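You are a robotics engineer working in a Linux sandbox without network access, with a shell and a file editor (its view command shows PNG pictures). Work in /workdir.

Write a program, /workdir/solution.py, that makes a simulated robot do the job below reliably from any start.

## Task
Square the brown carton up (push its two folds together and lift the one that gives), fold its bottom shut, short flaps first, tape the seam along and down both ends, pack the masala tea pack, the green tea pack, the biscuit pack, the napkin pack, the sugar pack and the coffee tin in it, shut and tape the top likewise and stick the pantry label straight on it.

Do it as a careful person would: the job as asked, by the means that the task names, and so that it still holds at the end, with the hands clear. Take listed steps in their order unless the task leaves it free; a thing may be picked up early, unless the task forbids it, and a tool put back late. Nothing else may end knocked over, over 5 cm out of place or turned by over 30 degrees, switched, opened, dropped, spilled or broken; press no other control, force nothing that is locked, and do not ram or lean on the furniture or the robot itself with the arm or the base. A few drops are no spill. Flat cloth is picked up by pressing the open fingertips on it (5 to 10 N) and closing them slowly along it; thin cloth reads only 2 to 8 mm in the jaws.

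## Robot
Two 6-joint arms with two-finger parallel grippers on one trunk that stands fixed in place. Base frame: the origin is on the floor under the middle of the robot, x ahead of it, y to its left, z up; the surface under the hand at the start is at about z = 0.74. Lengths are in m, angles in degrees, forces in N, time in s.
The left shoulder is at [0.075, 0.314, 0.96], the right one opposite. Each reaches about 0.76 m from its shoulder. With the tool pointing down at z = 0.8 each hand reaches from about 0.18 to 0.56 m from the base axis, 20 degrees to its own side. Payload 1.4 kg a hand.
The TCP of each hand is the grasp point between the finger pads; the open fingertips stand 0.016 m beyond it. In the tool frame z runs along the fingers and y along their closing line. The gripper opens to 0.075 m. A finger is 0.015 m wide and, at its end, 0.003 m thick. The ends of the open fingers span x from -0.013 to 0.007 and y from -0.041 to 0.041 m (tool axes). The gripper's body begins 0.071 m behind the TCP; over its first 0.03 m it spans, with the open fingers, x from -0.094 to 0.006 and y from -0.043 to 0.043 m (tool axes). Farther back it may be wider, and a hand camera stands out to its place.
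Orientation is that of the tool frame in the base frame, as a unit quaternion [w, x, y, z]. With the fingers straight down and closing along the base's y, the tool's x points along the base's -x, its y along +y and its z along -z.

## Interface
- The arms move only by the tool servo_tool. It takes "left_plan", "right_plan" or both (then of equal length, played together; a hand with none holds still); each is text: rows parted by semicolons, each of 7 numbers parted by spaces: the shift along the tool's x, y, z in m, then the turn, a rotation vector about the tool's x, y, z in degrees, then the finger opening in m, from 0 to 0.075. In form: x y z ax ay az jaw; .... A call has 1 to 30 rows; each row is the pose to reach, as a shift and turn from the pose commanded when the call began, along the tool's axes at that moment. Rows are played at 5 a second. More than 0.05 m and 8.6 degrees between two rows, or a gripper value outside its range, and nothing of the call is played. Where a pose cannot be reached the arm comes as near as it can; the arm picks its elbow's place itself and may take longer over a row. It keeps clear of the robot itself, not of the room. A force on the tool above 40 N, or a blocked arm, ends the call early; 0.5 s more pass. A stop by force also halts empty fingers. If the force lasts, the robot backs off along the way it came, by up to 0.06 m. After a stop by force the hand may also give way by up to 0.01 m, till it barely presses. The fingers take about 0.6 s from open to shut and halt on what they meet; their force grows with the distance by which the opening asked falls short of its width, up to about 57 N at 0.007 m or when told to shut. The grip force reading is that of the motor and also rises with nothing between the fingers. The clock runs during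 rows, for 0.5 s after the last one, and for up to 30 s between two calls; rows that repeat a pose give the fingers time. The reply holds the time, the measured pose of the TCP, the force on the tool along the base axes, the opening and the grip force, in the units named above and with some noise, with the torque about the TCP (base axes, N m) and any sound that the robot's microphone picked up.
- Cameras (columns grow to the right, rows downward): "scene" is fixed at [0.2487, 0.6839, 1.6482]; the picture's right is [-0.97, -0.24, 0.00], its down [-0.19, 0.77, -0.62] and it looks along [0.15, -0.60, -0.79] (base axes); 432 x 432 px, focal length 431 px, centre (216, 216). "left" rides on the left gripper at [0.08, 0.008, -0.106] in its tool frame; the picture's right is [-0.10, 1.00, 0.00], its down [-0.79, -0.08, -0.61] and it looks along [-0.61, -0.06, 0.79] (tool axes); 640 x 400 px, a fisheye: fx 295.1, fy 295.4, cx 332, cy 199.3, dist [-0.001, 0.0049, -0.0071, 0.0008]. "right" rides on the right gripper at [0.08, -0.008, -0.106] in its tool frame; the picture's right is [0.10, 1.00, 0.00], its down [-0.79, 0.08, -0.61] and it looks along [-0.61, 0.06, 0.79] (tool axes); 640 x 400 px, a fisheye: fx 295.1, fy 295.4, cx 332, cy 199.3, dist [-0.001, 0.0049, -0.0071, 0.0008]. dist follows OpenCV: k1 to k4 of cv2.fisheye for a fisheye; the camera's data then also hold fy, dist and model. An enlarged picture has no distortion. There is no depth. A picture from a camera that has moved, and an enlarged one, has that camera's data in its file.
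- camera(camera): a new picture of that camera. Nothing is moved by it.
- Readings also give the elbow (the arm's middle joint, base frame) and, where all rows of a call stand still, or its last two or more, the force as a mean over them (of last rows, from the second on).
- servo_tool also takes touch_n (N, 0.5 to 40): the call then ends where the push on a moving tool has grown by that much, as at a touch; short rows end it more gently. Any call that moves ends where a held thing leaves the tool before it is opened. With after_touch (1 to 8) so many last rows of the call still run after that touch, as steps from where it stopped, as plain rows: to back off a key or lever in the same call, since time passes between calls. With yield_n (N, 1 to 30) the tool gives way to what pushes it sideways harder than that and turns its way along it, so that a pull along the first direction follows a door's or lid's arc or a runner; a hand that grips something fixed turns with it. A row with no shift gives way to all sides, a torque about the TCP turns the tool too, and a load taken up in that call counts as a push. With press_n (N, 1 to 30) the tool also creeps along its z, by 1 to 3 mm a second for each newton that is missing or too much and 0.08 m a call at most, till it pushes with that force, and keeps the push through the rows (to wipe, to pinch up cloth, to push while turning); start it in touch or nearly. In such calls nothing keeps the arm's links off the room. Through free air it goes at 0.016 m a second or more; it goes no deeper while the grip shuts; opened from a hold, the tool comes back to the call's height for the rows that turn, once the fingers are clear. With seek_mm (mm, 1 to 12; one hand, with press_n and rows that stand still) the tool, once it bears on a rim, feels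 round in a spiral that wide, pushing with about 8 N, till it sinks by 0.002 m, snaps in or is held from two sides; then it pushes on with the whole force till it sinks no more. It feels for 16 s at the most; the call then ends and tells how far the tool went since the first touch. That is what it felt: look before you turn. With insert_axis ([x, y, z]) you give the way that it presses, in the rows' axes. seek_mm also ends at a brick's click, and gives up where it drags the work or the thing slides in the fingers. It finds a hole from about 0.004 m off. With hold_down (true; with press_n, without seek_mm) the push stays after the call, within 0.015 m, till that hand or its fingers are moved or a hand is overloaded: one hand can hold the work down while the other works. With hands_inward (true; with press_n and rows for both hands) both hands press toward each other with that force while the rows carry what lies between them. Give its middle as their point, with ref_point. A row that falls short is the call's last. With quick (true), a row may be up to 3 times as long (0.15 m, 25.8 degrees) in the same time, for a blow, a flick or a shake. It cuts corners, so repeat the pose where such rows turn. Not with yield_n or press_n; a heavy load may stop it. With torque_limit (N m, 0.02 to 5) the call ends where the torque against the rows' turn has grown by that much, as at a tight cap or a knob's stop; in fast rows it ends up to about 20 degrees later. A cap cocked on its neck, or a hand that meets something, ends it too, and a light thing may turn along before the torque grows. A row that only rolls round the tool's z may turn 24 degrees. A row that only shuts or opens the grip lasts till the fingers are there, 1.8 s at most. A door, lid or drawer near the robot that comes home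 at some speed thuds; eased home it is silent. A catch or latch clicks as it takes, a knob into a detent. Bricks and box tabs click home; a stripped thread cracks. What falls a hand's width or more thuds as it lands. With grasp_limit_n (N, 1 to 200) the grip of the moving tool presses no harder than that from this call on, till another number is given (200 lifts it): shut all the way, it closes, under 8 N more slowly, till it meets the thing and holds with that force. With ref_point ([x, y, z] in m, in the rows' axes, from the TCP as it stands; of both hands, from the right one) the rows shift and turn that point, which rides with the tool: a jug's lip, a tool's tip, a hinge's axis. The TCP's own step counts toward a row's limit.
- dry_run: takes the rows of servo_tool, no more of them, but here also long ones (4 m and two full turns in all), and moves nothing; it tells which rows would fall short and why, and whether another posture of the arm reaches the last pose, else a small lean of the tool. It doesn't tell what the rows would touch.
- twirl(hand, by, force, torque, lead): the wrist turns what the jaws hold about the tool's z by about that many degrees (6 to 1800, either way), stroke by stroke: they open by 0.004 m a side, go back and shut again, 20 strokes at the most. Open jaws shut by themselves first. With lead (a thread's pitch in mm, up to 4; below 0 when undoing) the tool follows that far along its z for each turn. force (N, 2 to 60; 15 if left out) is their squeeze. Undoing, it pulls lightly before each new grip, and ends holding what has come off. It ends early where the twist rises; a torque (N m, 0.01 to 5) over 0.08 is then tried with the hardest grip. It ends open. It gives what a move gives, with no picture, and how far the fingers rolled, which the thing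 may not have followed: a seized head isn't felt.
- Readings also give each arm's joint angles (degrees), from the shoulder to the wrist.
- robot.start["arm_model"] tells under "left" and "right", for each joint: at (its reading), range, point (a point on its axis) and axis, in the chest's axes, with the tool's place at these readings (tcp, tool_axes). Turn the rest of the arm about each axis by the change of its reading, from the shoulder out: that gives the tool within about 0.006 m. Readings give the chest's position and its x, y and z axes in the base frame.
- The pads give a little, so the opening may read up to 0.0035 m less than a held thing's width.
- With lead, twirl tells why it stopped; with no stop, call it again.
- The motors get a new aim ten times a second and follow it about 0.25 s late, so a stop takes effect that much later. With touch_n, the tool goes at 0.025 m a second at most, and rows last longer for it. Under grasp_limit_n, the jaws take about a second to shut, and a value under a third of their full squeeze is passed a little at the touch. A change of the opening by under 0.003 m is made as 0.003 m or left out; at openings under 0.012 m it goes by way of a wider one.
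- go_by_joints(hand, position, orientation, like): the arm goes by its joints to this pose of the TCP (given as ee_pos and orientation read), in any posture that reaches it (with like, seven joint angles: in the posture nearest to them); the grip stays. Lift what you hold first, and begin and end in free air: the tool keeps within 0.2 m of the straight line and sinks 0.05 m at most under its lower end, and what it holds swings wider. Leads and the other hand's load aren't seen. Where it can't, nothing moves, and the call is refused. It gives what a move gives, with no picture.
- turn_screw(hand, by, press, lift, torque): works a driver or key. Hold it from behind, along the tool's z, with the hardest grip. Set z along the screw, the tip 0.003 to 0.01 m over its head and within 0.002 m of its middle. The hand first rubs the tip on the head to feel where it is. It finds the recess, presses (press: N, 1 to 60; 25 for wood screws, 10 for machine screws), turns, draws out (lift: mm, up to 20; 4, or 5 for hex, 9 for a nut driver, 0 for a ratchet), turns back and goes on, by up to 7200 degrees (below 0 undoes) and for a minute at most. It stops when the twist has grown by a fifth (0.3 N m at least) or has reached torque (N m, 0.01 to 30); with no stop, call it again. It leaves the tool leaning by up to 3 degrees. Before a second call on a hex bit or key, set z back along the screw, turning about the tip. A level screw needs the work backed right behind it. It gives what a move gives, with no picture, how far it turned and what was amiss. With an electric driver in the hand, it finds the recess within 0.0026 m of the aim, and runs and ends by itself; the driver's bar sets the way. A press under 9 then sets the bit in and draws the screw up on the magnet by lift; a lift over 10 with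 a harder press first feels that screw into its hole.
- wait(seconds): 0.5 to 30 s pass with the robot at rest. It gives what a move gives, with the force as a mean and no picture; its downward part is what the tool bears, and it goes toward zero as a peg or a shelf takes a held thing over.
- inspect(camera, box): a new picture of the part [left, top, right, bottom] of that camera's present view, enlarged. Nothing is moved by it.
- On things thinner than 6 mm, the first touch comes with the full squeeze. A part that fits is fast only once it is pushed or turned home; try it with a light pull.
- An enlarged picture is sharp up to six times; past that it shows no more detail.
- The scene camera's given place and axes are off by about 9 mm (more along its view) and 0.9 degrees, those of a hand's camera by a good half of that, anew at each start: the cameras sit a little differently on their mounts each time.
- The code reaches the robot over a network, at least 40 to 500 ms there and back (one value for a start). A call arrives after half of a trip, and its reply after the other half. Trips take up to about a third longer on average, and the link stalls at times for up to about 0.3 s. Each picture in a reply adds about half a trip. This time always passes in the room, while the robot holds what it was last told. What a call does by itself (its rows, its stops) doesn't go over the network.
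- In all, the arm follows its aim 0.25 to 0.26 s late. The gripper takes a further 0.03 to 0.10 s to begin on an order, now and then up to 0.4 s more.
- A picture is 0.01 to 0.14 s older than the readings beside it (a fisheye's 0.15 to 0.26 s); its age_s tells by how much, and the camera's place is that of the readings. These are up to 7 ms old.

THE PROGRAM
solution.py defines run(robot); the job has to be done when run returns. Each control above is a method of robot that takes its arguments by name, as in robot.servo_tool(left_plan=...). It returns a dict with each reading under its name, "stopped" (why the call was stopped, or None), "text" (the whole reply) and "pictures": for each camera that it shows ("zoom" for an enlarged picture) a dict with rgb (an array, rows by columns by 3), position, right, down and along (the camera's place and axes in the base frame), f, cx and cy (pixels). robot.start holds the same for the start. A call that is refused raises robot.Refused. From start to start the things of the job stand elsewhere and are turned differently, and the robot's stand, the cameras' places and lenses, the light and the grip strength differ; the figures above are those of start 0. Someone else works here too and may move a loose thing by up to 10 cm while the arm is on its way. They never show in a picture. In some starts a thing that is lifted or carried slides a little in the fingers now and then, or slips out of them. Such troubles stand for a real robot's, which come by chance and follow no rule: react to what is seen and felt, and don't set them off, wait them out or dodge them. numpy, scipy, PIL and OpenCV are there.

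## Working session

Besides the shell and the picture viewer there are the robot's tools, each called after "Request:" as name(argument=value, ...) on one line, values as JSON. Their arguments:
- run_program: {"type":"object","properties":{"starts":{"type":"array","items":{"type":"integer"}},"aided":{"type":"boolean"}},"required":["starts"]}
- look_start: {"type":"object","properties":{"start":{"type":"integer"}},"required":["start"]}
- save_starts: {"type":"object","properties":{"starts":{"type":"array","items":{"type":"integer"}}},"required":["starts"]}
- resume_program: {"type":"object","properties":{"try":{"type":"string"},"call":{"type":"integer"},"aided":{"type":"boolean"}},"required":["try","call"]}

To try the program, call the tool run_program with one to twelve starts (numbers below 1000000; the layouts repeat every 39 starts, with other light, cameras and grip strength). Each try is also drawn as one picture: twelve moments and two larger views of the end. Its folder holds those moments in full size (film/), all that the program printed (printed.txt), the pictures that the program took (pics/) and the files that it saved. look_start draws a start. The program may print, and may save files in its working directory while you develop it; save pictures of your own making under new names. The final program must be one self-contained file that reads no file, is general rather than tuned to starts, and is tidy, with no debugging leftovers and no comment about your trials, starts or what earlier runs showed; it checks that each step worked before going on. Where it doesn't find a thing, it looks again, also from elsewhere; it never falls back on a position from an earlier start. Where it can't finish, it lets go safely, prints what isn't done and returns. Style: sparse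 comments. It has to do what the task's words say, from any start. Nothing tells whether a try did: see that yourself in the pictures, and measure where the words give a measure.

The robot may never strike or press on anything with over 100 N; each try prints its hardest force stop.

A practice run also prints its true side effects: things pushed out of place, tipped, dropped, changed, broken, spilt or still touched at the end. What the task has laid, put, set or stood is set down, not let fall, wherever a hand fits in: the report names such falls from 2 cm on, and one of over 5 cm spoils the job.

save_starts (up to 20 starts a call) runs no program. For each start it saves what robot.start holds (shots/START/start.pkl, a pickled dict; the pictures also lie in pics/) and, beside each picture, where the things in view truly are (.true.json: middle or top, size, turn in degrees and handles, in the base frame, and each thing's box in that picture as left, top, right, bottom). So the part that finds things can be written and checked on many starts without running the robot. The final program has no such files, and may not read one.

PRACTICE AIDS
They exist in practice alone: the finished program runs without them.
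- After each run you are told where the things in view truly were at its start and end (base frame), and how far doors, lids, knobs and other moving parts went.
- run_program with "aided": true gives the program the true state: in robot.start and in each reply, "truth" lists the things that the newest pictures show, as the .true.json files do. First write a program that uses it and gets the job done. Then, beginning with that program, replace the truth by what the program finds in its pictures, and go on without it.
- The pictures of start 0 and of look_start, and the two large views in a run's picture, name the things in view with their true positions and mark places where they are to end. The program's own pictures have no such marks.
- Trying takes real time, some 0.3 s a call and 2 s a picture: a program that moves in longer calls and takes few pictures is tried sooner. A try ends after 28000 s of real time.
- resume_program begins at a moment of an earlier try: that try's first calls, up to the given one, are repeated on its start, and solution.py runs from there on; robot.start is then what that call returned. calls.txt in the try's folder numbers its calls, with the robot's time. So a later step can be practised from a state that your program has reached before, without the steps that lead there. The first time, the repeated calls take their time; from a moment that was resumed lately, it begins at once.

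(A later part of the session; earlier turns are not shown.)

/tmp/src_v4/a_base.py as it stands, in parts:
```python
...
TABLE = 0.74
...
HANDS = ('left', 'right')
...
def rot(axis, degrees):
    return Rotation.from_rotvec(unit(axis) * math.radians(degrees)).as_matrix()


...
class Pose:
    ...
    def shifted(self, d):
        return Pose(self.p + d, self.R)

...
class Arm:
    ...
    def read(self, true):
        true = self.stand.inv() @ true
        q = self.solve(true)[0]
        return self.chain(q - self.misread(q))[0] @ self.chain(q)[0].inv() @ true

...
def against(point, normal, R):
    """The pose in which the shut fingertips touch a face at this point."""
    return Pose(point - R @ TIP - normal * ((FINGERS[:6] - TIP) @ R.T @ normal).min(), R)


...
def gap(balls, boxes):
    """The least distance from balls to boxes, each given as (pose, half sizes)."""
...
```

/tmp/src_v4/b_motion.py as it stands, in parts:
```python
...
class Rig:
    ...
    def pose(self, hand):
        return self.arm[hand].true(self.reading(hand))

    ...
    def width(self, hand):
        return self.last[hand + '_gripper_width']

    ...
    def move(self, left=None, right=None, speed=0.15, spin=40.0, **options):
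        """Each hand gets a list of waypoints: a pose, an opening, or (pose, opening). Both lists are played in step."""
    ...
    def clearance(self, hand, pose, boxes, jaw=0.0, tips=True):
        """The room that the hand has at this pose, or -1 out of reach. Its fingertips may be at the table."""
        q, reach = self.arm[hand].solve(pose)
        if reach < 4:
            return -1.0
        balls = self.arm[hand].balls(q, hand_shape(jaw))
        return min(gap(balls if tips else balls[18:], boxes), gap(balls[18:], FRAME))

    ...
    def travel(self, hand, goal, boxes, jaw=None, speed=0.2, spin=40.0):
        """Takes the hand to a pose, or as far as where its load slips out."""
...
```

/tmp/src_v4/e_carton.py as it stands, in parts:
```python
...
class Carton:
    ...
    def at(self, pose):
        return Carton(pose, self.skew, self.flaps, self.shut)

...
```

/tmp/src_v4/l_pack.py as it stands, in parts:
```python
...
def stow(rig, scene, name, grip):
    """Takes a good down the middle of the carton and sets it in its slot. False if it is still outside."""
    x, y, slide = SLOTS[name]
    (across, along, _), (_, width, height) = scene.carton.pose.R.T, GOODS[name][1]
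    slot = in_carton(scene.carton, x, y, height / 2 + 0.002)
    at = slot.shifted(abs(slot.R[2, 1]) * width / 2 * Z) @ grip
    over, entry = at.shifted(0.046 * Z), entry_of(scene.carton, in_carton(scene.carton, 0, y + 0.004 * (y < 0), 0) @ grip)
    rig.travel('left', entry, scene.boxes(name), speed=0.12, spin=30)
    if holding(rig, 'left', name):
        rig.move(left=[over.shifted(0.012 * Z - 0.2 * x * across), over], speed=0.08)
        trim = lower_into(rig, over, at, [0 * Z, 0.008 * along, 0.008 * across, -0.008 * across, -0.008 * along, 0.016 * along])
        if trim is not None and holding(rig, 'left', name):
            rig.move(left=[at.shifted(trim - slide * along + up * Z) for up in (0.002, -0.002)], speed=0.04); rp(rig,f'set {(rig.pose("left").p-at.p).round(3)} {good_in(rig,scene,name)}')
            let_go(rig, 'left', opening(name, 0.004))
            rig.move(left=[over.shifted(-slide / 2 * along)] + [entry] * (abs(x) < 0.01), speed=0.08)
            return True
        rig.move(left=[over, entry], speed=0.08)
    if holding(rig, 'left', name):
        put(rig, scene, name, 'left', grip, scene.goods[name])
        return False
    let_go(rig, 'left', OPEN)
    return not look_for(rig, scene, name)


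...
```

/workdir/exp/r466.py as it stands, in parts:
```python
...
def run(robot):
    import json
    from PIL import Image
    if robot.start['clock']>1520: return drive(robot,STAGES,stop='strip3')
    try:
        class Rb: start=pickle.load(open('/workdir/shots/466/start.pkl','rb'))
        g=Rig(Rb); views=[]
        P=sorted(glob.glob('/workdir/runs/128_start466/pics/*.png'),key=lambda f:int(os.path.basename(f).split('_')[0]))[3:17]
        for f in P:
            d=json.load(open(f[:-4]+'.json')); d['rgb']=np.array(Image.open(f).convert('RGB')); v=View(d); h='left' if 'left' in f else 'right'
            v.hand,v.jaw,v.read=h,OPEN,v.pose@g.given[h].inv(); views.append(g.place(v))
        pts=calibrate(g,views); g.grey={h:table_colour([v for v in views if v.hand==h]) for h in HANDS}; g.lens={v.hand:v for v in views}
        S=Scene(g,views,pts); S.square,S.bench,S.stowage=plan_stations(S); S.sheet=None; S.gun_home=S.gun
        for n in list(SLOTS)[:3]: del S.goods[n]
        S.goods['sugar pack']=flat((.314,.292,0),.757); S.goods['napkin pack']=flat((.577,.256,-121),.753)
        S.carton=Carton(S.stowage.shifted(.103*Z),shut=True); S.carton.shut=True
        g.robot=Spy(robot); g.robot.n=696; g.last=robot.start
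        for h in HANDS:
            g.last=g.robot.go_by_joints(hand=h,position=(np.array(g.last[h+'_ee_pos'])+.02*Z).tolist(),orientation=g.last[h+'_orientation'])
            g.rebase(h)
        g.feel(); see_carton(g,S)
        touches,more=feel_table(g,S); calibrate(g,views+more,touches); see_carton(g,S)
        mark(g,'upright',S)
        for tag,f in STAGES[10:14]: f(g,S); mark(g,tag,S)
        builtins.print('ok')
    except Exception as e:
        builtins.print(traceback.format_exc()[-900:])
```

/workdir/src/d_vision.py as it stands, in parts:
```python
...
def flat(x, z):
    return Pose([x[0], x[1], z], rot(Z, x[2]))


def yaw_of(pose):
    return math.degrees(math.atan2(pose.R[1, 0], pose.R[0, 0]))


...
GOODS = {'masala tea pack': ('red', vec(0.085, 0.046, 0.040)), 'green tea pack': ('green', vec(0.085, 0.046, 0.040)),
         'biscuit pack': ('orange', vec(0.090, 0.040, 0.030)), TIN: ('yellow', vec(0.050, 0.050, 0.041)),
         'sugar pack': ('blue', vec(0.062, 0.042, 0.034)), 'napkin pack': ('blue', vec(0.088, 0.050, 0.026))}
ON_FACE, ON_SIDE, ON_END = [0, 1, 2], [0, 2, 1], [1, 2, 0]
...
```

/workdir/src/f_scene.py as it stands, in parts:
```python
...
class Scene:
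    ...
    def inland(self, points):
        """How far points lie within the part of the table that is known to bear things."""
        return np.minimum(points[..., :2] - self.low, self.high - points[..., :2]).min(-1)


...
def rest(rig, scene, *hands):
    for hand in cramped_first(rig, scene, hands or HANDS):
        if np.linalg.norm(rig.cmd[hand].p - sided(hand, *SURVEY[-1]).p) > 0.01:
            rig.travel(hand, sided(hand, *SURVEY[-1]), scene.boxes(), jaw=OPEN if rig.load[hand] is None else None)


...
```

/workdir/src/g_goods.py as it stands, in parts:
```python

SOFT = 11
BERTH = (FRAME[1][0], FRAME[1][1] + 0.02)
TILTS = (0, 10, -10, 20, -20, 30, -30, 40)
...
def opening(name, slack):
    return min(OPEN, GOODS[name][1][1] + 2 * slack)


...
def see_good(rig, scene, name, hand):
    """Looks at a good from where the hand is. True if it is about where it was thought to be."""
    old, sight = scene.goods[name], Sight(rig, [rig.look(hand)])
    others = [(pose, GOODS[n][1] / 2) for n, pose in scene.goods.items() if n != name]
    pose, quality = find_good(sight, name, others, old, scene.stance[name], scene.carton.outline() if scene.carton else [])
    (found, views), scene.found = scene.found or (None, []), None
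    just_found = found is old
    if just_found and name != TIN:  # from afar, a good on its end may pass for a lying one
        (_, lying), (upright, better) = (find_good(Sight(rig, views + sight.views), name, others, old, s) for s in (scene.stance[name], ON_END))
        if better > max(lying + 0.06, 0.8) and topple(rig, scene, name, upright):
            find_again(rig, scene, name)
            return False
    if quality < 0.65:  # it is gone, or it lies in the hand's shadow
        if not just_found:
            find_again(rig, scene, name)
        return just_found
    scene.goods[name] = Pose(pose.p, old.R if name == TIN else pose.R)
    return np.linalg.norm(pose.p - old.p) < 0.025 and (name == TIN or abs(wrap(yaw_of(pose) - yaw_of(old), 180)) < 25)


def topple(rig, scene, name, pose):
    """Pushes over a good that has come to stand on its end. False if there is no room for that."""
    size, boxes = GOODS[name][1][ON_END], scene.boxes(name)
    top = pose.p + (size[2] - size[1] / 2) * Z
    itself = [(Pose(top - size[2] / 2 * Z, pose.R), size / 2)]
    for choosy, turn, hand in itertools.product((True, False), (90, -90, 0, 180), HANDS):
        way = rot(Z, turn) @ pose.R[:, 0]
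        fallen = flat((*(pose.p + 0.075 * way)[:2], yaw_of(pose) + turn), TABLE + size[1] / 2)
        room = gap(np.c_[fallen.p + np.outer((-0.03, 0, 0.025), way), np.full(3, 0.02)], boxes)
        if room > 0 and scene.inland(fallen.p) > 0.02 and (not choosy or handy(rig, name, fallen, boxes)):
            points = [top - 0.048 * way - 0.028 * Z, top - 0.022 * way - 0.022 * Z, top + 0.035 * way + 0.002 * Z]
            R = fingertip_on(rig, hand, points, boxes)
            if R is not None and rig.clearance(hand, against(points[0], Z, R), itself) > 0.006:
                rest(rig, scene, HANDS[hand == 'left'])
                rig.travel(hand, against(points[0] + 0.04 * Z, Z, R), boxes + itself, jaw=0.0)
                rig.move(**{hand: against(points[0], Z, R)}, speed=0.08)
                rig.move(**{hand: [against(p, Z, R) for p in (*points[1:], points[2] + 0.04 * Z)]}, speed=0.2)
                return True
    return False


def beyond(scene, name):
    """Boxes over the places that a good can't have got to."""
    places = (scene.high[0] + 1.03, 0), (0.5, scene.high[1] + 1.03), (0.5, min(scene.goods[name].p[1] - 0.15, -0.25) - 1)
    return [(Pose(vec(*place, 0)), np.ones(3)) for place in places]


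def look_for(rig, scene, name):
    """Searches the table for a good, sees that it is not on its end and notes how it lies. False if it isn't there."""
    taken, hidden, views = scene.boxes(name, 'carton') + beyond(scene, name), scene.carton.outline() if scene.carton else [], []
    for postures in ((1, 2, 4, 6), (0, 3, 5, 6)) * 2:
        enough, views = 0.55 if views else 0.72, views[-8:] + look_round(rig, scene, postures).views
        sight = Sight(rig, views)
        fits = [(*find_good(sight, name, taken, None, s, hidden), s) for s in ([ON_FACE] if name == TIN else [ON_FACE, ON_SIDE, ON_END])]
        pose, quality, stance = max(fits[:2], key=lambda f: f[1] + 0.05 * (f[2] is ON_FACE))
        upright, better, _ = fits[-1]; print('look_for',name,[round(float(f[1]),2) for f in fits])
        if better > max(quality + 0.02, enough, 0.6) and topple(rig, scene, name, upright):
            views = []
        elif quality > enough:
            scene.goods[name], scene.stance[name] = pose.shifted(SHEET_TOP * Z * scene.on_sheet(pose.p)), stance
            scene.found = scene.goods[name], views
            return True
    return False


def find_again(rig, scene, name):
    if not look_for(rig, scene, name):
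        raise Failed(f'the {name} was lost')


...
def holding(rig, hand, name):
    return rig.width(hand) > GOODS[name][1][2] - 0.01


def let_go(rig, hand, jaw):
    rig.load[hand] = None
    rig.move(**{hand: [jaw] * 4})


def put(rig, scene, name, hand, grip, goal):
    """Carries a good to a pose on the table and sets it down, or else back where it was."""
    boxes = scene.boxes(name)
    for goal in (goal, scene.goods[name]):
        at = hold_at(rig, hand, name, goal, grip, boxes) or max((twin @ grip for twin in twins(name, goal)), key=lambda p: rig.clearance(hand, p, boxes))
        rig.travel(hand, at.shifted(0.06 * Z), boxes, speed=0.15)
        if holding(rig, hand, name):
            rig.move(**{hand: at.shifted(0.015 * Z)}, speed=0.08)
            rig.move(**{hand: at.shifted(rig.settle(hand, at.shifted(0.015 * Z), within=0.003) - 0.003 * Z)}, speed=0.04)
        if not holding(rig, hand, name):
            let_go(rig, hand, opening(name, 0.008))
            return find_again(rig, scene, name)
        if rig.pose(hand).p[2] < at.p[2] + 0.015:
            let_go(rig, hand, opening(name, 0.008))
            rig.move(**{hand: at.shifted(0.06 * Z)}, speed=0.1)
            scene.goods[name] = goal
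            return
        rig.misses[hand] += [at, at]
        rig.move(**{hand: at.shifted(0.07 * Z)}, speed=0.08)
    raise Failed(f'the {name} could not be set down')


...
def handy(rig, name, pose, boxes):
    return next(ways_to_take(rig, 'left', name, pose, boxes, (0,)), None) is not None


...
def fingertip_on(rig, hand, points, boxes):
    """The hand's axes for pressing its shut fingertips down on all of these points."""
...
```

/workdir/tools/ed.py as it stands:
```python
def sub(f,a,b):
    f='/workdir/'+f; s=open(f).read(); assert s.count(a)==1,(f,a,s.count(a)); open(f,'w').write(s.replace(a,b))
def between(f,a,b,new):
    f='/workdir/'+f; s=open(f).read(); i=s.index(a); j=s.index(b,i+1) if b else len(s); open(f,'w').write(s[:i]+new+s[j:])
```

```bash
cd /workdir; cut -c1-230 runs/130_start466/log.txt | head -120; grep -n "def trap_right_flap" -B2 -A62 src/*.py | cut -d- -f3- | cut -c1-200
```

```text
t1508 c702 see_carton q0.86 at [0.331, 0.006, 0.792] yaw -6.6 err [2, -2, 1] -2.1 skew 0.0/0.5 [0, 0, 0, 0] rb=90 
t1596 c773 see_carton q0.88 at [0.331, 0.008, 0.792] yaw -5.7 err [2, 0, 1] -1.1 skew 0.0/0.5 [0, 0, 0, 0]  
[upright call 774 t=1598 real 38]
look_for napkin pack [0.44, 0.72, 0.41]
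look_for napkin pack [0.48, 0.69, 0.48]
t1665 c806 see_good nap False err [4, -8] -0.7 
t1665 c806 pick nap left (-1, 0.026, 0) False w 0.0749 inhand [34, -151, 388] believed None 
t1674 c808 see_good nap True err [13, -9] -2.2 
t1686 c813 pick nap left (-1, 0.026, 0) True w 0.0219 inhand [22, -13, -3] believed [23, 0, 8] 
  low [ 0.  0. -0.] l F[0, 0, 1] w0.0219 M [0.329, 0.008, 0.793] rv [125, -4, 125] th 90 bb=90 fb=90 lb=90 
  set [ 0.001 -0.    -0.003] in[18, 35] h14 yaw1 tilt79 l F[0, 0, 1] w0.0219 M [0.329, 0.008, 0.793] rv [125, -4, 125] th 90 bb=90 fb=90 lb=90 
t1703 c822 stow nap True mas in[63, -78] h-1 yaw1 tilt0 | gre in[-59, -83] h-1 yaw3 tilt0 | bis in[4, -80] h-1 yaw1 tilt0 | nap in[20, 33] h11 yaw3 tilt90 
  low [ 0.001 -0.001  0.001] l F[-1, 2, 2] w0.0 M [0.329, 0.008, 0.793] rv [125, -4, 125] th 90 bb=90 fb=90 lb=90 
  pushed [-0.002 -0.003  0.   ] in[37, 30] h11 yaw63 tilt88 l F[0, 0, 0] w0.0 M [0.329, 0.008, 0.793] rv [125, -4, 125] th 90 bb=90 fb=90 lb=90 
t1729 c835 see_carton q0.86 at [0.332, 0.008, 0.792] yaw -5.0 err [3, 0, 1] -0.5 skew 0.0/0.5 [0, 0, 0, 0]  
t1737 c838 see_good sug True err [6, -1] -3.0 
t1746 c842 pick sug left (-1, 0.011, 0) True w 0.0417 inhand [14, 2, 12] believed [9, 0, 12] 
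  BLOCKED 0.42 [ 0.002 -0.001  0.012] l F[0, 0, 4] w0.0415 M [0.329, 0.008, 0.793] rv [125, -5, 125] th 90 bb=90 fb=90 lb=90 rb=90 
  low [ 0.     0.006 -0.001] l F[0, 0, 2] w0.0414 M [0.329, 0.008, 0.793] rv [125, -5, 125] th 90 bb=90 fb=90 lb=90 rb=90 
  set [ 0.     0.005 -0.001] in[-23, 26] h8 yaw1 tilt27 l F[-1, -1, 1] w0.0414 M [0.329, 0.008, 0.793] rv [125, -5, 125] th 90 bb=90 fb=90 lb=90 rb=90 
t1769 c857 stow sug True mas in[62, -79] h-1 yaw0 tilt0 | gre in[-60, -82] h-1 yaw2 tilt0 | bis in[3, -80] h-1 yaw0 tilt0 | nap in[41, 37] h11 yaw50 tilt86 | sug in[-23, 37] h-1 yaw1 tilt6 
  low [ 0.001 -0.001  0.   ] l F[0, 0, 1] w0.0 M [0.329, 0.008, 0.793] rv [125, -5, 125] th 90 bb=90 fb=90 lb=90 rb=90 
  pushed [ 0.007  0.    -0.001] in[-54, 41] h-1 yaw-22 tilt4 l F[2, -1, -1] w0.0 M [0.328, 0.008, 0.793] rv [125, -5, 125] th 90 bb=90 fb=90 lb=90 rb=90 
t1792 c869 see_carton q0.83 at [0.334, 0.009, 0.792] yaw -6.5 err [6, 1, 0] -2.0 skew 0.0/0.5 [0, 0, 0, 0] lb=90 rb=90 
look_for coffee tin [0.72]
t1832 c889 see_good cof False err [-2, -6] -0.0 
t1832 c889 pick cof left (30, 0.0, 0) False w 0.0749 inhand [105, -312, 447] believed None 
t1837 c891 see_good cof True err [-2, -6] -0.0 
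t1847 c898 pick cof left (30, 0.0, 0) True w 0.0465 inhand [-9, 2, 10] believed [-6, 0, 15] 
t1858 c903 put cof None [0.53, 0.11, 0.76] err [-1, -18] 0.0 
t1862 c906 see_good cof True err [14, -13] 0.0 
t1862 c906 pick cof left (-2, 0, 0) False w 0.075 inhand [-20, 16, 85] believed None 
t1864 c908 see_good cof True err [22, -6] 0.0 
t1870 c912 pick cof left (-2, 0, 0) False w 0.075 inhand [-13, 21, 85] believed None 
t1871 c915 see_good cof True err [10, -12] 0.0 
t1882 c923 pick cof left (-2, 0, 0) True w 0.048 inhand [-14, 7, 12] believed [-2, 0, 12] 
  low [ 0.002 -0.     0.001] l F[0, 0, -1] w0.048 M [0.328, 0.008, 0.793] rv [125, -5, 125] th 90 bb=90 fb=90 lb=90 rb=90 
  set [ 0.001  0.    -0.001] in[0, 13] h2 yaw50 tilt6 l F[1, 0, 1] w0.048 M [0.328, 0.008, 0.793] rv [125, -5, 125] th 90 bb=90 fb=90 lb=90 rb=90 
t1903 c932 stow cof True mas in[64, -77] h-1 yaw1 tilt0 | gre unseen | bis in[6, -79] h-1 yaw1 tilt0 | nap in[41, 38] h11 yaw52 tilt86 | sug in[-55, 40] h-1 yaw-21 tilt0 | cof in[0, 14] h-4 yaw50 tilt0 
t1913 c936 see_carton q0.86 at [0.333, 0.009, 0.792] yaw -5.8 err [5, 1, 1] -1.3 skew 0.0/0.5 [0, 0, 0, 0] fb=90 rb=90 
[packed call 937 t=1915 real 169]
t1944 c947 see_carton q0.86 at [0.35, -0.028, 0.792] yaw 2.5 err [4, -4, 1] 0.2 skew 0.0/0.5 [0, 0, 0, 0] fb=90 
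  left 2.2 -0.002 l F[2, 2, 3] w0.0 r F[-2, 0, 0] w0.0 M [0.346, -0.024, 0.792] rv [-126, -2, -126] th 90 rb=90 rt=44 
t1970 c960 see_carton q0.87 at [0.345, -0.026, 0.792] yaw -2.9 err [-1, -2, 1] -5.4 skew 0.0/0.5 [0, 0, 24, 0] fb=90 rb=90 rt=19 
  right 2.2 -0.003 l F[-2, 0, 1] w0.0 r F[0, -3, 3] w0.0 M [0.345, -0.024, 0.792] rv [-126, -2, -126] th 90 lt=45 rb=90 rt=19 
t1995 c973 see_carton q0.85 at [0.348, -0.029, 0.792] yaw 2.0 err [2, -4, 1] -0.6 skew 0.0/0.5 [0, 0, 24, 24] fb=90 lt=20 rb=90 rt=19 
  press 54 [(1.7, 1), (1.7, 2)] l F[1, 1, 4] w0.0 r F[1, -1, 5] w0.0 M [0.345, -0.024, 0.792] rv [-126, -2, -126] th 90 fb=90 lt=49 rb=90 rt=50 
  press 66 [(1.7, 1), (1.7, 3)] l F[1, 2, 5] w0.0 r F[0, -1, 5] w0.0 M [0.345, -0.024, 0.792] rv [-126, -2, -126] th 90 fb=90 lt=59 rb=90 rt=61 
  press 78 [(1.7, 1), (1.7, 3)] l F[0, 1, 5] w0.0 r F[0, -1, 6] w0.0 M [0.345, -0.024, 0.792] rv [-126, -2, -126] th 90 fb=90 lt=71 rb=90 rt=72 
  held {'left': ('left', 145), 'right': ('right', 122)} lag [17, -4] l F[0, -4, 6] w0.0 r F[0, 2, 3] w0.0 M [0.345, -0.024, 0.792] rv [-126, -2, -126] th 90 bb=90 fb=90 lt=121 rb=90 rt=122 
  rest l F[-3, -1, -2] w0.0 r F[0, 1, -1] w0.0 M [0.345, -0.024, 0.792] rv [-126, -2, -126] th 90 fb=90 lt=73 rb=90 rt=74 
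t2046 c986 see_carton q0.87 at [0.351, -0.029, 0.792] yaw 2.7 err [5, -5, 1] 0.2 skew 0.0/0.5 [0, 0, 87, 73] bb=90 fb=90 lt=73 rt=74 
  pinned l F[0, 0, 0] w0.0 r F[0, 0, 6] w0.0 M [0.345, -0.024, 0.792] rv [-126, -2, -126] th 90 bb=90 fb=90 lt=98 rb=90 rt=74 
  far 1.0 0.057 l F[-2, 3, 3] w0.0 r F[1, 0, 4] w0.0 M [0.345, -0.024, 0.791] rv [-126, -3, -126] th 90 bb=90 fb=90 lt=99 rt=74 
  far 2.8 0.045 l F[8, -1, 10] w0.0 r F[0, 0, 3] w0.0 M [0.341, -0.025, 0.792] rv [-125, -5, -125] th 90 bb=90 bt=7 fb=90 lt=99 rt=74 
  far 2.8 0.037 l F[7, 1, 11] w0.0 r F[0, 0, 5] w0.0 M [0.332, -0.028, 0.792] rv [-124, -7, -124] th 90 bb=90 bt=7 fb=90 lt=99 rt=74 
  far 2.2 0.031 l F[5, 3, 13] w0.0 r F[0, 0, 5] w0.0 M [0.323, -0.036, 0.792] rv [-124, -8, -124] th 90 bb=90 bt=7 fb=90 lt=99 rt=74 
  far 3.2 0.030 l F[8, 3, 15] w0.0 r F[0, 0, 4] w0.0 M [0.323, -0.036, 0.792] rv [-124, -7, -124] th 90 bb=90 bt=7 fb=90 lt=100 rt=74 
  far 4.2 0.030 l F[7, 3, 16] w0.0 r F[0, 0, 4] w0.0 M [0.323, -0.036, 0.792] rv [-124, -8, -124] th 90 bb=90 bt=7 fb=90 lt=100 rt=74 
  far 5.2 0.030 l F[7, 4, 17] w0.0 r F[-1, -1, 3] w0.0 M [0.323, -0.037, 0.792] rv [-124, -8, -124] th 90 bb=90 bt=7 fb=90 lt=100 rt=74 
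  near 1.0 0.068 l F[-2, 2, 10] w0.0 r F[1, -1, 4] w0.0 M [0.321, -0.04, 0.792] rv [-123, -9, -123] th 90 bb=90 fb=90 ft=4 lt=100 rt=74 
  near 2.8 0.052 l F[-5, 1, 11] w0.0 r F[0, 0, 3] w0.0 M [0.333, -0.045, 0.792] rv [-123, -9, -123] th 90 bb=90 fb=90 ft=10 lt=100 rt=74 
  near 2.8 0.050 l F[-10, 3, 13] w0.0 r F[0, 0, 4] w0.0 M [0.333, -0.045, 0.792] rv [-123, -9, -123] th 90 bb=90 fb=90 ft=10 lt=100 rt=74 
  near 2.2 0.033 l F[-7, -1, 14] w0.0 r F[0, 0, 2] w0.0 M [0.357, -0.049, 0.792] rv [-124, -7, -123] th 90 bb=90 fb=90 ft=10 lt=99 rb=90 rt=74 
  near 3.2 0.032 l F[-5, 0, 18] w0.0 r F[0, 1, 2] w0.0 M [0.357, -0.049, 0.792] rv [-124, -7, -124] th 89 bb=90 fb=90 ft=10 lt=99 rb=90 rt=74 
  near 4.2 0.024 l F[-6, -1, 18] w0.0 r F[0, 0, 3] w0.0 M [0.365, -0.05, 0.792] rv [-124, -7, -124] th 89 bb=90 fb=90 ft=12 lt=99 rb=90 rt=74 
  near 5.2 0.021 l F[-7, -1, 20] w0.0 r F[0, 0, 2] w0.0 M [0.367, -0.05, 0.792] rv [-124, -6, -124] th 89 bb=90 fb=90 ft=14 lt=99 rb=90 rt=74 
  unpinned l F[0, 0, 0] w0.0 r F[0, 1, -2] w0.0 M [0.367, -0.05, 0.792] rv [-124, -6, -124] th 89 bb=90 fb=90 lt=73 rb=90 rt=74 
t2102 c1016 see_carton q0.89 at [0.369, -0.053, 0.792] yaw 6.1 err [2, -3, 1] -0.0 skew 0.0/1.4 [-1, 10, 87, 85] fb=90 lt=73 rb=90 rt=74 
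t2124 c1025 see_carton q0.86 at [0.356, -0.032, 0.792] yaw -2.8 err [5, -3, 1] -1.6 skew 0.0/1.4 [-1, 10, 87, 85] fb=90 lt=73 rb=90 rt=73 
  pinned l F[0, 0, -1] w0.0007 r F[1, -1, 4] w0.0 M [0.351, -0.029, 0.792] rv [127, -2, 127] th 89 bb=90 fb=90 lt=99 rb=90 rt=73 
  far 1.0 0.057 l F[4, -1, 6] w0.0006 r F[1, 0, 4] w0.0 M [0.352, -0.029, 0.792] rv [127, -1, 127] th 89 bb=90 bt=3 fb=90 lt=101 rt=73 
  far 2.8 0.043 l F[7, -2, 10] w0.0001 r F[0, 0, 4] w0.0 M [0.339, -0.03, 0.792] rv [-126, -3, -126] th 89 bb=90 bt=4 fb=90 lt=101 rt=73 
  far 2.8 0.037 l F[8, -2, 11] w0.0001 r F[0, -1, 4] w0.0 M [0.331, -0.032, 0.792] rv [-124, -6, -125] th 89 bb=90 bt=4 fb=90 lt=101 rt=73 
  far 2.2 0.035 l F[6, 1, 12] w0.0001 r F[-1, 0, 2] w0.0 M [0.328, -0.034, 0.792] rv [-124, -6, -124] th 89 bb=90 bt=4 fb=90 lt=101 rt=73 
  far 3.2 0.034 l F[7, 2, 15] w0.0 r F[1, 0, 4] w0.0 M [0.328, -0.034, 0.792] rv [-124, -6, -124] th 89 bb=90 bt=4 fb=90 lt=101 rt=73 
  far 4.2 0.033 l F[7, 3, 16] w0.0 r F[-1, 0, 4] w0.0 M [0.328, -0.034, 0.792] rv [-124, -6, -124] th 89 bb=90 bt=4 fb=90 lt=101 rt=73 
  far 5.2 0.034 l F[6, 3, 16] w0.0 r F[0, 0, 3] w0.0 M [0.328, -0.034, 0.792] rv [-124, -6, -124] th 89 bb=90 bt=4 fb=90 lt=101 rt=73 
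  near 1.0 0.065 l F[0, 3, 10] w0.0006 r F[-1, -1, 4] w0.0 M [0.324, -0.037, 0.792] rv [-123, -8, -123] th 89 bb=90 fb=90 ft=3 lt=101 rt=73 
  near 2.8 0.049 l F[-6, 3, 10] w0.0006 r F[-1, 0, 4] w0.0 M [0.33, -0.041, 0.791] rv [-123, -8, -123] th 89 bb=90 fb=90 ft=12 lt=100 rt=73 
  near 2.8 0.038 l F[-6, 2, 11] w0.0004 r F[0, 1, 4] w0.0 M [0.343, -0.048, 0.792] rv [-123, -8, -123] th 89 bb=90 fb=90 ft=13 lt=100 rt=73 
  near 2.2 -0.023 l F[2, -1, 2] w0.0007 r F[0, 0, 4] w0.0 M [0.343, -0.048, 0.792] rv [-123, -8, -123] th 89 bb=90 fb=90 lt=100 rt=74 
  unpinned l F[0, -1, -1] w0.0007 r F[0, 2, -2] w0.0 M [0.343, -0.048, 0.792] rv [-123, -8, -123] th 89 bb=90 fb=90 lt=73 rt=74 
t2176 c1053 see_carton q0.90 at [0.346, -0.05, 0.792] yaw 7.0 err [4, -2, 1] -0.6 skew 0.0/1.3 [-2, 10, 87, 85] bb=90 fb=90 lt=73 rb=90 rt=74 
t2197 c1062 see_carton q0.87 at [0.351, -0.031, 0.792] yaw -1.8 err [6, -2, 1] -1.3 skew 0.0/1.3 [-2, 10, 87, 85] fb=90 lt=73 rb=90 rt=73 
  pinned l F[0, 0, -1] w0.0 r F[2, 0, 4] w0.0 M [0.346, -0.029, 0.792] rv [127, -1, 127] th 89 bb=90 fb=90 lt=99 rb=90 rt=73 
  far 1.0 0.056 l F[4, -4, 4] w0.0 r F[0, 0, 4] w0.0 M [0.346, -0.029, 0.791] rv [127, -1, 127] th 89 bb=90 bt=2 fb=90 lt=99 rt=73 
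  far 2.8 0.043 l F[7, 0, 11] w0.0 r F[0, -1, 3] w0.0 M [0.334, -0.03, 0.792] rv [-125, -4, -126] th 89 bb=90 bt=4 fb=90 lt=99 rt=73 
  far 2.8 0.036 l F[8, 0, 13] w0.0 r F[0, -1, 3] w0.0 M [0.325, -0.032, 0.792] rv [-124, -7, -124] th 89 bb=90 bt=4 fb=90 lt=99 rt=73 
  far 2.2 0.036 l F[4, 3, 11] w0.0 r F[0, 0, 3] w0.0 M [0.324, -0.032, 0.792] rv [-124, -7, -124] th 89 bb=90 bt=4 fb=90 lt=99 rt=73 
  far 3.2 0.035 l F[8, 2, 14] w0.0 r F[0, 0, 3] w0.0 M [0.323, -0.033, 0.792] rv [-124, -7, -124] th 89 bb=90 bt=4 fb=90 lt=99 rt=73 
  far 4.2 0.034 l F[9, 1, 16] w0.0 r F[0, 0, 4] w0.0 M [0.323, -0.033, 0.792] rv [-124, -7, -124] th 89 bb=90 bt=4 fb=90 lt=99 rt=73 
  far 5.2 0.034 l F[8, 2, 16] w0.0 r F[0, 0, 4] w0.0 M [0.323, -0.033, 0.792] rv [-124, -7, -124] th 89 bb=90 bt=4 fb=90 lt=99 rt=73 
  near 1.0 0.058 l F[-1, 0, 3] w0.0 r F[-1, 0, 4] w0.0 M [0.318, -0.035, 0.792] rv [-123, -9, -123] th 89 bb=90 fb=90 lt=100 rt=73 
  near 2.8 0.011 l F[-2, 2, -1] w0.0 r F[0, 0, 4] w0.0 M [0.318, -0.035, 0.792] rv [-123, -9, -123] th 89 bb=90 fb=90 lt=100 rt=73 
  near 2.8 -0.008 l F[-3, 0, -2] w0.0 r F[0, 0, 3] w0.0 M [0.318, -0.035, 0.792] rv [-123, -9, -123] th 89 bb=90 fb=90 lt=100 rt=73 
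  unpinned l F[1, 0, -1] w0.0 r F[-1, 1, -1] w0.0 M [0.318, -0.035, 0.792] rv [-123, -9, -123] th 89 bb=90 fb=90 lt=73 rt=73 
t2250 c1089 see_carton q0.90 at [0.321, -0.036, 0.792] yaw 8.5 err [3, -1, 1] -0.0 skew 0.0/1.2 [1, 10, 87, 85] bb=90 fb=90 lt=73 rb=90 rt=73 
Trying again to fold the short top flaps: the right flap does not stay under the long ones.
t2262 c1095 see_carton q0.90 at [0.321, -0.033, 0.792] yaw 6.8 err [3, 2, 1] -1.7 skew 0.0/1.2 [1, 10, 87, 85] fb=90 lt=73 rb=90 rt=73 
  press 66 [(1.7, -6), (1.7, -5)] l F[-4, 3, -1] w0.0 r F[0, 0, 1] w0.0 M [0.318, -0.034, 0.792] rv [-123, -9, -123] th 89 fb=90 lt=73 rb=90 rt=73 
  press 78 [(1.7, -6), (1.7, -6)] l F[1, 1, 2] w0.0 r F[0, -2, 1] w0.0 M [0.318, -0.034, 0.792] rv [-123, -9, -123] th 89 fb=90 lt=81 rb=90 rt=80 
  held {'left': ('left', 145), 'right': ('right', 122)} lag [19, -8] l F[0, -4, 8] w0.0 r F[0, 0, 4] w0.0 M [0.318, -0.035, 0.792] rv [-123, -9, -123] th 89 bb=90 fb=90 lt=122 rb=90 rt=122 
  rest l F[-2, -1, -4] w0.0 r F[-3, 0, -1] w0.0 M [0.318, -0.034, 0.792] rv [-123, -9, -123] th 89 fb=90 lt=74 rb=90 rt=74 
t2311 c1107 see_carton q0.89 at [0.325, -0.034, 0.792] yaw 8.6 err [7, 1, 1] 0.0 skew 0.0/1.2 [1, 10, 87, 73] fb=90 lt=74 rb=90 rt=74 
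t2339 c1117 see_carton q0.85 at [0.345, -0.03, 0.792] yaw -3.2 err [6, -2, 1] -1.8 skew 0.0/1.2 [1, 10, 87, 73] fb=90 lt=74 rb=90 rt=74 
  pinned l F[0, 0, 0] w0.0 r F[0, 1, 6] w0.0 M [0.339, -0.029, 0.792] rv [127, -2, 127] th 89 bb=90 fb=90 lt=99 rb=90 rt=74 
  far 1.0 0.057 l F[4, -1, 4] w0.0 r F[0, 0, 4] w0.0 M [0.339, -0.028, 0.792] rv [127, -2, 127] th 89 bb=90 bt=2 fb=90 lt=101 rt=74 
  far 2.8 0.042 l F[2, 1, 10] w0.0 r F[0, 1, 3] w0.0 M [0.327, -0.03, 0.792] rv [-126, -3, -126] th 89 bb=90 bt=4 fb=90 lt=101 rt=74 
  far 2.8 0.036 l F[8, 0, 12] w0.0 r F[0, -1, 3] w0.0 M [0.319, -0.032, 0.792] rv [-124, -6, -124] th 89 bb=90 bt=4 fb=90 lt=101 rt=74 
  far 2.2 0.036 l F[8, 1, 11] w0.0 r F[0, -1, 3] w0.0 M [0.319, -0.032, 0.792] rv [-124, -6, -124] th 89 bb=90 bt=5 fb=90 lt=101 rt=74 
  far 3.2 0.035 l F[7, 2, 15] w0.0 r F[1, 0, 4] w0.0 M [0.318, -0.032, 0.792] rv [-124, -6, -124] th 89 bb=90 bt=5 fb=90 lt=101 rt=74 
  far 4.2 0.033 l F[8, 2, 17] w0.0 r F[0, 0, 4] w0.0 M [0.318, -0.033, 0.792] rv [-124, -6, -124] th 89 bb=90 bt=5 fb=90 lt=101 rt=74 
  far 5.2 0.034 l F[8, 2, 16] w0.0 r F[0, 0, 4] w0.0 M [0.318, -0.033, 0.792] rv [-124, -6, -124] th 89 bb=90 bt=5 fb=90 lt=101 rt=74 
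  unpinned l F[-2, 1, -1] w0.0 r F[-1, -1, -1] w0.0 M [0.314, -0.033, 0.792] rv [-124, -7, -124] th 89 bb=90 fb=90 lt=74 rt=74 
t2384 c1138 see_carton q0.91 at [0.32, -0.036, 0.792] yaw 6.5 err [6, -3, 1] -0.2 skew 0.0/1.1 [0, 7, 87, 85] fb=90 lt=74 rb=90 rt=74 
t2411 c1148 see_carton q0.91 at [0.344, -0.029, 0.792] yaw -4.1 err [5, -2, 1] -1.6 skew 0.0/1.1 [0, 7, 87, 85] fb=90 lt=74 rb=90 rt=74 
  pinned l F[0, -1, 0] w0.0007 r F[1, 0, 3] w0.0 M [0.339, -0.028, 0.792] rv [126, -3, 126] th 89 bb=90 fb=90 lt=99 rb=90 rt=74 
  far 1.0 0.058 l F[1, -1, 4] w0.0004 r F[1, -1, 4] w0.0 M [0.339, -0.028, 0.792] rv [126, -3, 126] th 89 bb=90 bt=2 fb=90 lt=100 rt=74 
  far 2.8 0.043 l F[7, -1, 10] w0.0001 r F[0, 0, 4] w0.0 M [0.328, -0.028, 0.792] rv [-126, -2, -126] th 89 bb=90 bt=5 fb=90 lt=100 rt=74 


src/j_flaps.py:173:def trap_right_flap(rig, scene):
    """The goods keep the right flap from being folded far enough to stay flat, so a hand holds it till the long flaps lean over it."""
    def pin(a, moment=0.0, lift=0.0):
        return pressing(rig, scene.carton, 'right', 'right', a, moment, lift, pin=True)

    for _ in range(3):
        bring(rig, scene, scene.bench, near=0.02, askew=6)
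        meet(rig, scene, {'right': pin(60, 0, 0.02), 'left': sided('left', *SURVEY[-1])})
        rig.settle('right', pin(60, 0, 0.02), within=0.003)
        rig.move(right=[pin(80, 0.3), pin(102, 1.0)], speed=0.06); rp(rig,'pinned')
        scene.carton.flaps['right'] = 85
        for side in ('far', 'near'):
            if not creased(scene, side):
                crease_flap(rig, scene, side, 'left', backed=False)
        rig.move(right=[pin(80), pin(60, 0, 0.02)], speed=0.06); rp(rig,'unpinned')
        see_carton(rig, scene, flaps=('near', 'far'))
        if creased(scene, 'far') and creased(scene, 'near'):
            return
    raise Failed('the right flap does not stay under the long ones')


def fold_bottom_short(rig, scene):
    fold_pair(rig, scene, {'left': ('left', DOUBLED), 'right': ('right', DOUBLED)})


def fold_top_short(rig, scene):
    fold_pair(rig, scene, {'left': ('left', DOUBLED), 'right': ('right', OVER_GOODS)})
    trap_right_flap(rig, scene)


def fold_long(rig, scene):
    fold_pair(rig, scene, {'left': ('near', SHUT), 'right': ('far', SHUT)})
```

View /workdir/runs/130_start466/film.png

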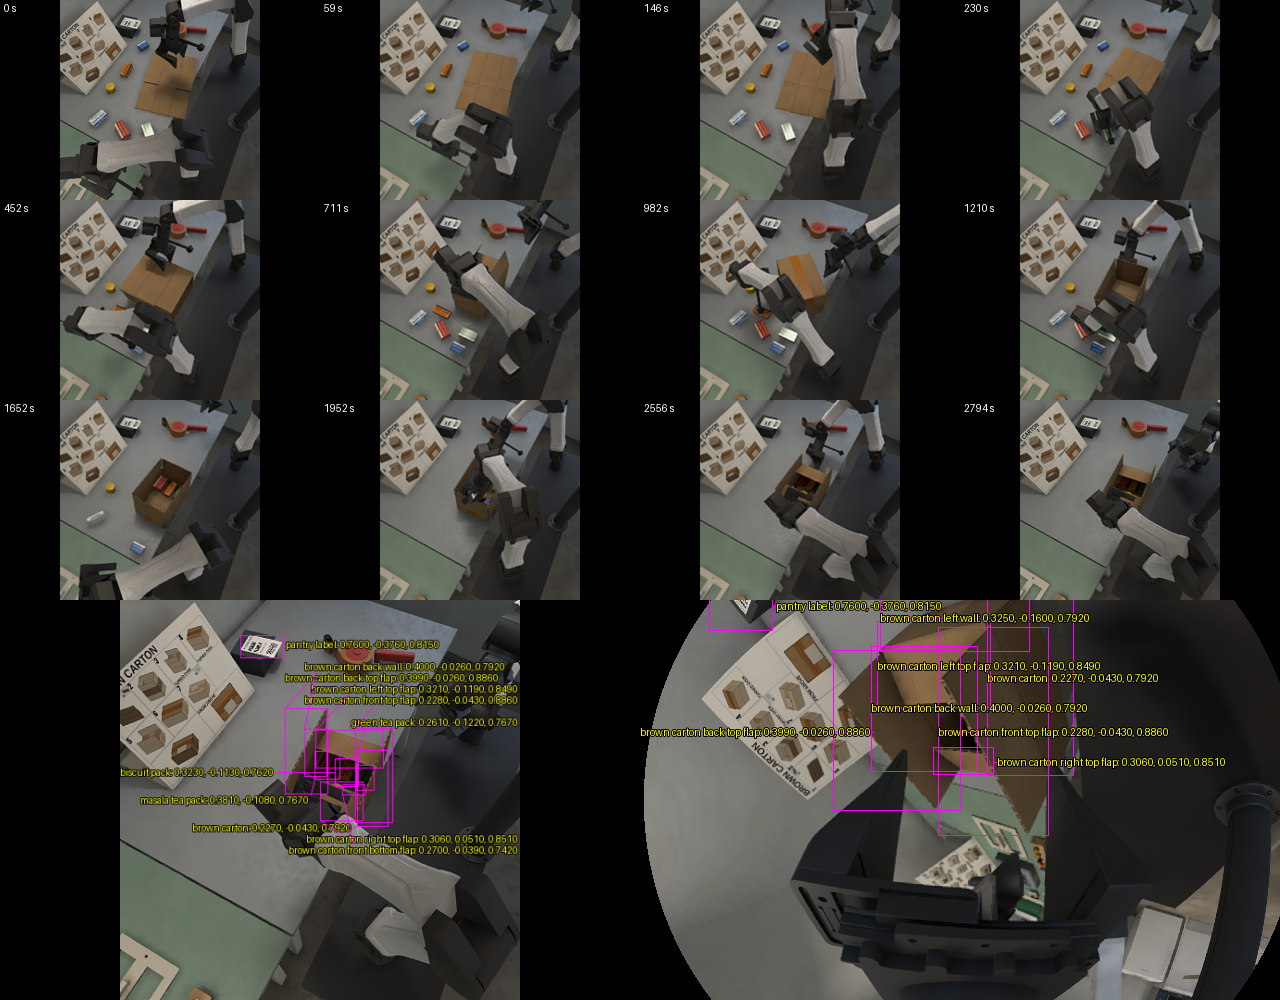

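```bash
cd /workdir
cat > /tmp/e.py <<'E'
exec(open('/workdir/tools/ed.py').read())
f='src/g_goods.py'
sub(f,'''SOFT = 11
''','''SOFT, HEADROOM = 11, 0.018
''')
between(f,'def topple(','def beyond(','''def topple(rig, scene, name, pose, stance):
    """Pushes over a good that has come to stand too high. False if there is no need or no room for that."""
    size, height, boxes = GOODS[name][1][stance], GOODS[name][1][2], scene.boxes(name)
    top, down = pose.p + (size[2] - height / 2) * Z, min(size[2] / 0.07, 1) * Z
    itself, turns = [(Pose(top - size[2] / 2 * Z, pose.R), size / 2)], (90, -90, 0, 180) if stance == ON_END else (90, -90)
    for choosy, turn, hand in itertools.product((True, False), turns, HANDS) if size[2] > height + HEADROOM else ():
        way = rot(Z, turn) @ pose.R[:, 0]
        fallen = flat((*(pose.p + 0.85 * size[2] * way)[:2], yaw_of(pose) + turn * (stance == ON_END)), TABLE + height / 2)
        room = gap(np.c_[fallen.p + np.outer((-0.03, 0, 0.025), fallen.R[:, 0] * np.sign(fallen.R[:, 0] @ way + 0.1)), np.full(3, 0.02)], boxes)
        if room > 0 and scene.inland(fallen.p) > 0.02 and (not choosy or handy(rig, name, fallen, boxes)):
            points = [top - 0.048 * way - 0.028 * down, top - 0.022 * way - 0.022 * down, top + 0.035 * way + 0.002 * Z]
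            R = fingertip_on(rig, hand, points, boxes)
            if R is not None and rig.clearance(hand, against(points[0], Z, R), itself) > 0.006:
                rest(rig, scene, HANDS[hand == 'left'])
                rig.travel(hand, against(points[0] + 0.04 * Z, Z, R), boxes + itself, jaw=0.0)
                rig.move(**{hand: against(points[0], Z, R)}, speed=0.08)
                rig.move(**{hand: [against(p, Z, R) for p in (*points[1:], points[2] + 0.04 * Z)]}, speed=0.2)
                return True
    return False


''')
sub(f,'''        room = gap(np.c_[fallen.p + np.outer((-0.03, 0, 0.025), fallen.R[:, 0] * np.sign(fallen.R[:, 0] @ way + 0.1)), np.full(3, 0.02)], boxes)
''','''        room = gap(np.c_[fallen.p + np.outer((-0.03, 0, 0.025), fallen.R[:, 0]), np.full(3, 0.02)], boxes)
''')
sub(f,'''        if better > max(lying + 0.06, 0.8) and topple(rig, scene, name, upright):''','''        if better > max(lying + 0.06, 0.8) and topple(rig, scene, name, upright, ON_END):''')
sub(f,'''sees that it is not on its end and notes how it lies.''','''sees that it does not stand too high and notes how it lies.''')
sub(f,'''0.05 * (f[2] is ON_FACE))''','''0.05 * (f[2] == ON_FACE))''')
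sub(f,'''        if better > max(quality + 0.02, enough, 0.6) and topple(rig, scene, name, upright):
            views = []
''','''        on_end = better > max(quality + 0.02, enough, 0.6)
        if on_end and topple(rig, scene, name, upright, ON_END) or quality > enough and topple(rig, scene, name, pose, stance):
            views = []
''')
sub(f,'''    for postures in ((1, 2, 4, 6), (0, 3, 5, 6)) * 2:
        enough,''','''    for postures in ((1, 2, 4, 6), (0, 3, 5, 6)) * 4:
        enough,''')
sub(f,'''            scene.found = scene.goods[name], views
            return True
    return False
''','''            scene.found = scene.goods[name], views
            return True
        elif enough < 0.6 and (vain := vain + 1) > 2:
            break
    return False
''') if 0 else None
sub(f,'''def let_go(rig, hand, jaw):''','''def holding_flat(rig, hand, name):
    return rig.width(hand) > GOODS[name][1][1] - HEADROOM


def let_go(rig, hand, jaw):''')
sub(f,'''            let_go(rig, hand, opening(name, 0.008))
            rig.move(**{hand: at.shifted(0.06 * Z)}, speed=0.1)
            scene.goods[name] = goal
            return
''','''            scene.goods[name], rolled = goal, not holding_flat(rig, hand, name)
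            let_go(rig, hand, opening(name, 0.008))
            rig.move(**{hand: at.shifted(0.06 * Z)}, speed=0.1)
            return find_again(rig, scene, name) if rolled else None
''')
sub(f,'((1, 2, 4, 6), (0, 3, 5, 6)) * 4','((1, 2, 4, 6), (0, 3, 5, 6)) * 3')
f='src/l_pack.py'
sub(f,'''    if holding(rig, 'left', name):
        rig.move(left=[over.shifted(0.012''','''    if holding_flat(rig, 'left', name):
        rig.move(left=[over.shifted(0.012''')
sub(f,'''trim is not None and holding(rig, 'left', name)''','''trim is not None and holding_flat(rig, 'left', name)''')
E
python3 /tmp/e.py; sed -n '/^def see_good/,/^def find_again/p' src/g_goods.py; grep -h "see_good" runs/126_*/log.txt runs/123_*/log.txt | awk '{print $4,$7,$8}' | tr -d '[],' | awk '{e=sqrt($2*$2+$3*$3); n[$1]++; s[$1]+=e; if(e>m[$1])m[$1]=e} END{for(k in n) print k,n[k],s[k]/n[k],m[k]}'; cat runs/130_start466/marks.txt; sed -i "s/stop='strip3'/stop='top'/" exp/r466.py; ./mk.sh exp/r466.py
```

```text
def see_good(rig, scene, name, hand):
    """Looks at a good from where the hand is. True if it is about where it was thought to be."""
    old, sight = scene.goods[name], Sight(rig, [rig.look(hand)])
    others = [(pose, GOODS[n][1] / 2) for n, pose in scene.goods.items() if n != name]
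    pose, quality = find_good(sight, name, others, old, scene.stance[name], scene.carton.outline() if scene.carton else [])
    (found, views), scene.found = scene.found or (None, []), None
    just_found = found is old
    if just_found and name != TIN:  # from afar, a good on its end may pass for a lying one
        (_, lying), (upright, better) = (find_good(Sight(rig, views + sight.views), name, others, old, s) for s in (scene.stance[name], ON_END))
        if better > max(lying + 0.06, 0.8) and topple(rig, scene, name, upright, ON_END):
            find_again(rig, scene, name)
            return False
    if quality < 0.65:  # it is gone, or it lies in the hand's shadow
        if not just_found:
            find_again(rig, scene, name)
        return just_found
    scene.goods[name] = Pose(pose.p, old.R if name == TIN else pose.R)
    return np.linalg.norm(pose.p - old.p) < 0.025 and (name == TIN or abs(wrap(yaw_of(pose) - yaw_of(old), 180)) < 25)


def topple(rig, scene, name, pose, stance):
    """Pushes over a good that has come to stand too high. False if there is no need or no room for that."""
    size, height, boxes = GOODS[name][1][stance], GOODS[name][1][2], scene.boxes(name)
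    top, down = pose.p + (size[2] - height / 2) * Z, min(size[2] / 0.07, 1) * Z
    itself, turns = [(Pose(top - size[2] / 2 * Z, pose.R), size / 2)], (90, -90, 0, 180) if stance == ON_END else (90, -90)
    for choosy, turn, hand in itertools.product((True, False), turns, HANDS) if size[2] > height + HEADROOM else ():
        way = rot(Z, turn) @ pose.R[:, 0]
        fallen = flat((*(pose.p + 0.85 * size[2] * way)[:2], yaw_of(pose) + turn * (stance == ON_END)), TABLE + height / 2)
        room = gap(np.c_[fallen.p + np.outer((-0.03, 0, 0.025), fallen.R[:, 0]), np.full(3, 0.02)], boxes)
        if room > 0 and scene.inland(fallen.p) > 0.02 and (not choosy or handy(rig, name, fallen, boxes)):
            points = [top - 0.048 * way - 0.028 * down, top - 0.022 * way - 0.022 * down, top + 0.035 * way + 0.002 * Z]
            R = fingertip_on(rig, hand, points, boxes)
            if R is not None and rig.clearance(hand, against(points[0], Z, R), itself) > 0.006:
                rest(rig, scene, HANDS[hand == 'left'])
                rig.travel(hand, against(points[0] + 0.04 * Z, Z, R), boxes + itself, jaw=0.0)
                rig.move(**{hand: against(points[0], Z, R)}, speed=0.08)
                rig.move(**{hand: [against(p, Z, R) for p in (*points[1:], points[2] + 0.04 * Z)]}, speed=0.2)
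                return True
    return False


def beyond(scene, name):
    """Boxes over the places that a good can't have got to."""
    places = (scene.high[0] + 1.03, 0), (0.5, scene.high[1] + 1.03), (0.5, min(scene.goods[name].p[1] - 0.15, -0.25) - 1)
    return [(Pose(vec(*place, 0)), np.ones(3)) for place in places]


def look_for(rig, scene, name):
    """Searches the table for a good, sees that it does not stand too high and notes how it lies. False if it isn't there."""
    taken, hidden, views = scene.boxes(name, 'carton') + beyond(scene, name), scene.carton.outline() if scene.carton else [], []
    for postures in ((1, 2, 4, 6), (0, 3, 5, 6)) * 3:
        enough, views = 0.55 if views else 0.72, views[-8:] + look_round(rig, scene, postures).views
        sight = Sight(rig, views)
        fits = [(*find_good(sight, name, taken, None, s, hidden), s) for s in ([ON_FACE] if name == TIN else [ON_FACE, ON_SIDE, ON_END])]
        pose, quality, stance = max(fits[:2], key=lambda f: f[1] + 0.05 * (f[2] == ON_FACE))
        upright, better, _ = fits[-1]; print('look_for',name,[round(float(f[1]),2) for f in fits])
        on_end = better > max(quality + 0.02, enough, 0.6)
        if on_end and topple(rig, scene, name, upright, ON_END) or quality > enough and topple(rig, scene, name, pose, stance):
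            views = []
        elif quality > enough:
            scene.goods[name], scene.stance[name] = pose.shifted(SHEET_TOP * Z * scene.on_sheet(pose.p)), stance
            scene.found = scene.goods[name], views
            return True
    return False


def find_again(rig, scene, name):
gre 21 6.88558 15.1327
sug 53 9.06788 25
mas 49 8.41106 54.1202
nap 31 10.0134 29.4279
cof 34 9.86154 30.5287
bis 46 7.92147 18.6815
upright 774 1597.5 0.277 0.0848 1.0526 0.1652 -0.134 1.0304
packed 937 1914.9 0.261 0.1312 1.0256 0.1656 -0.1317 1.0304
```

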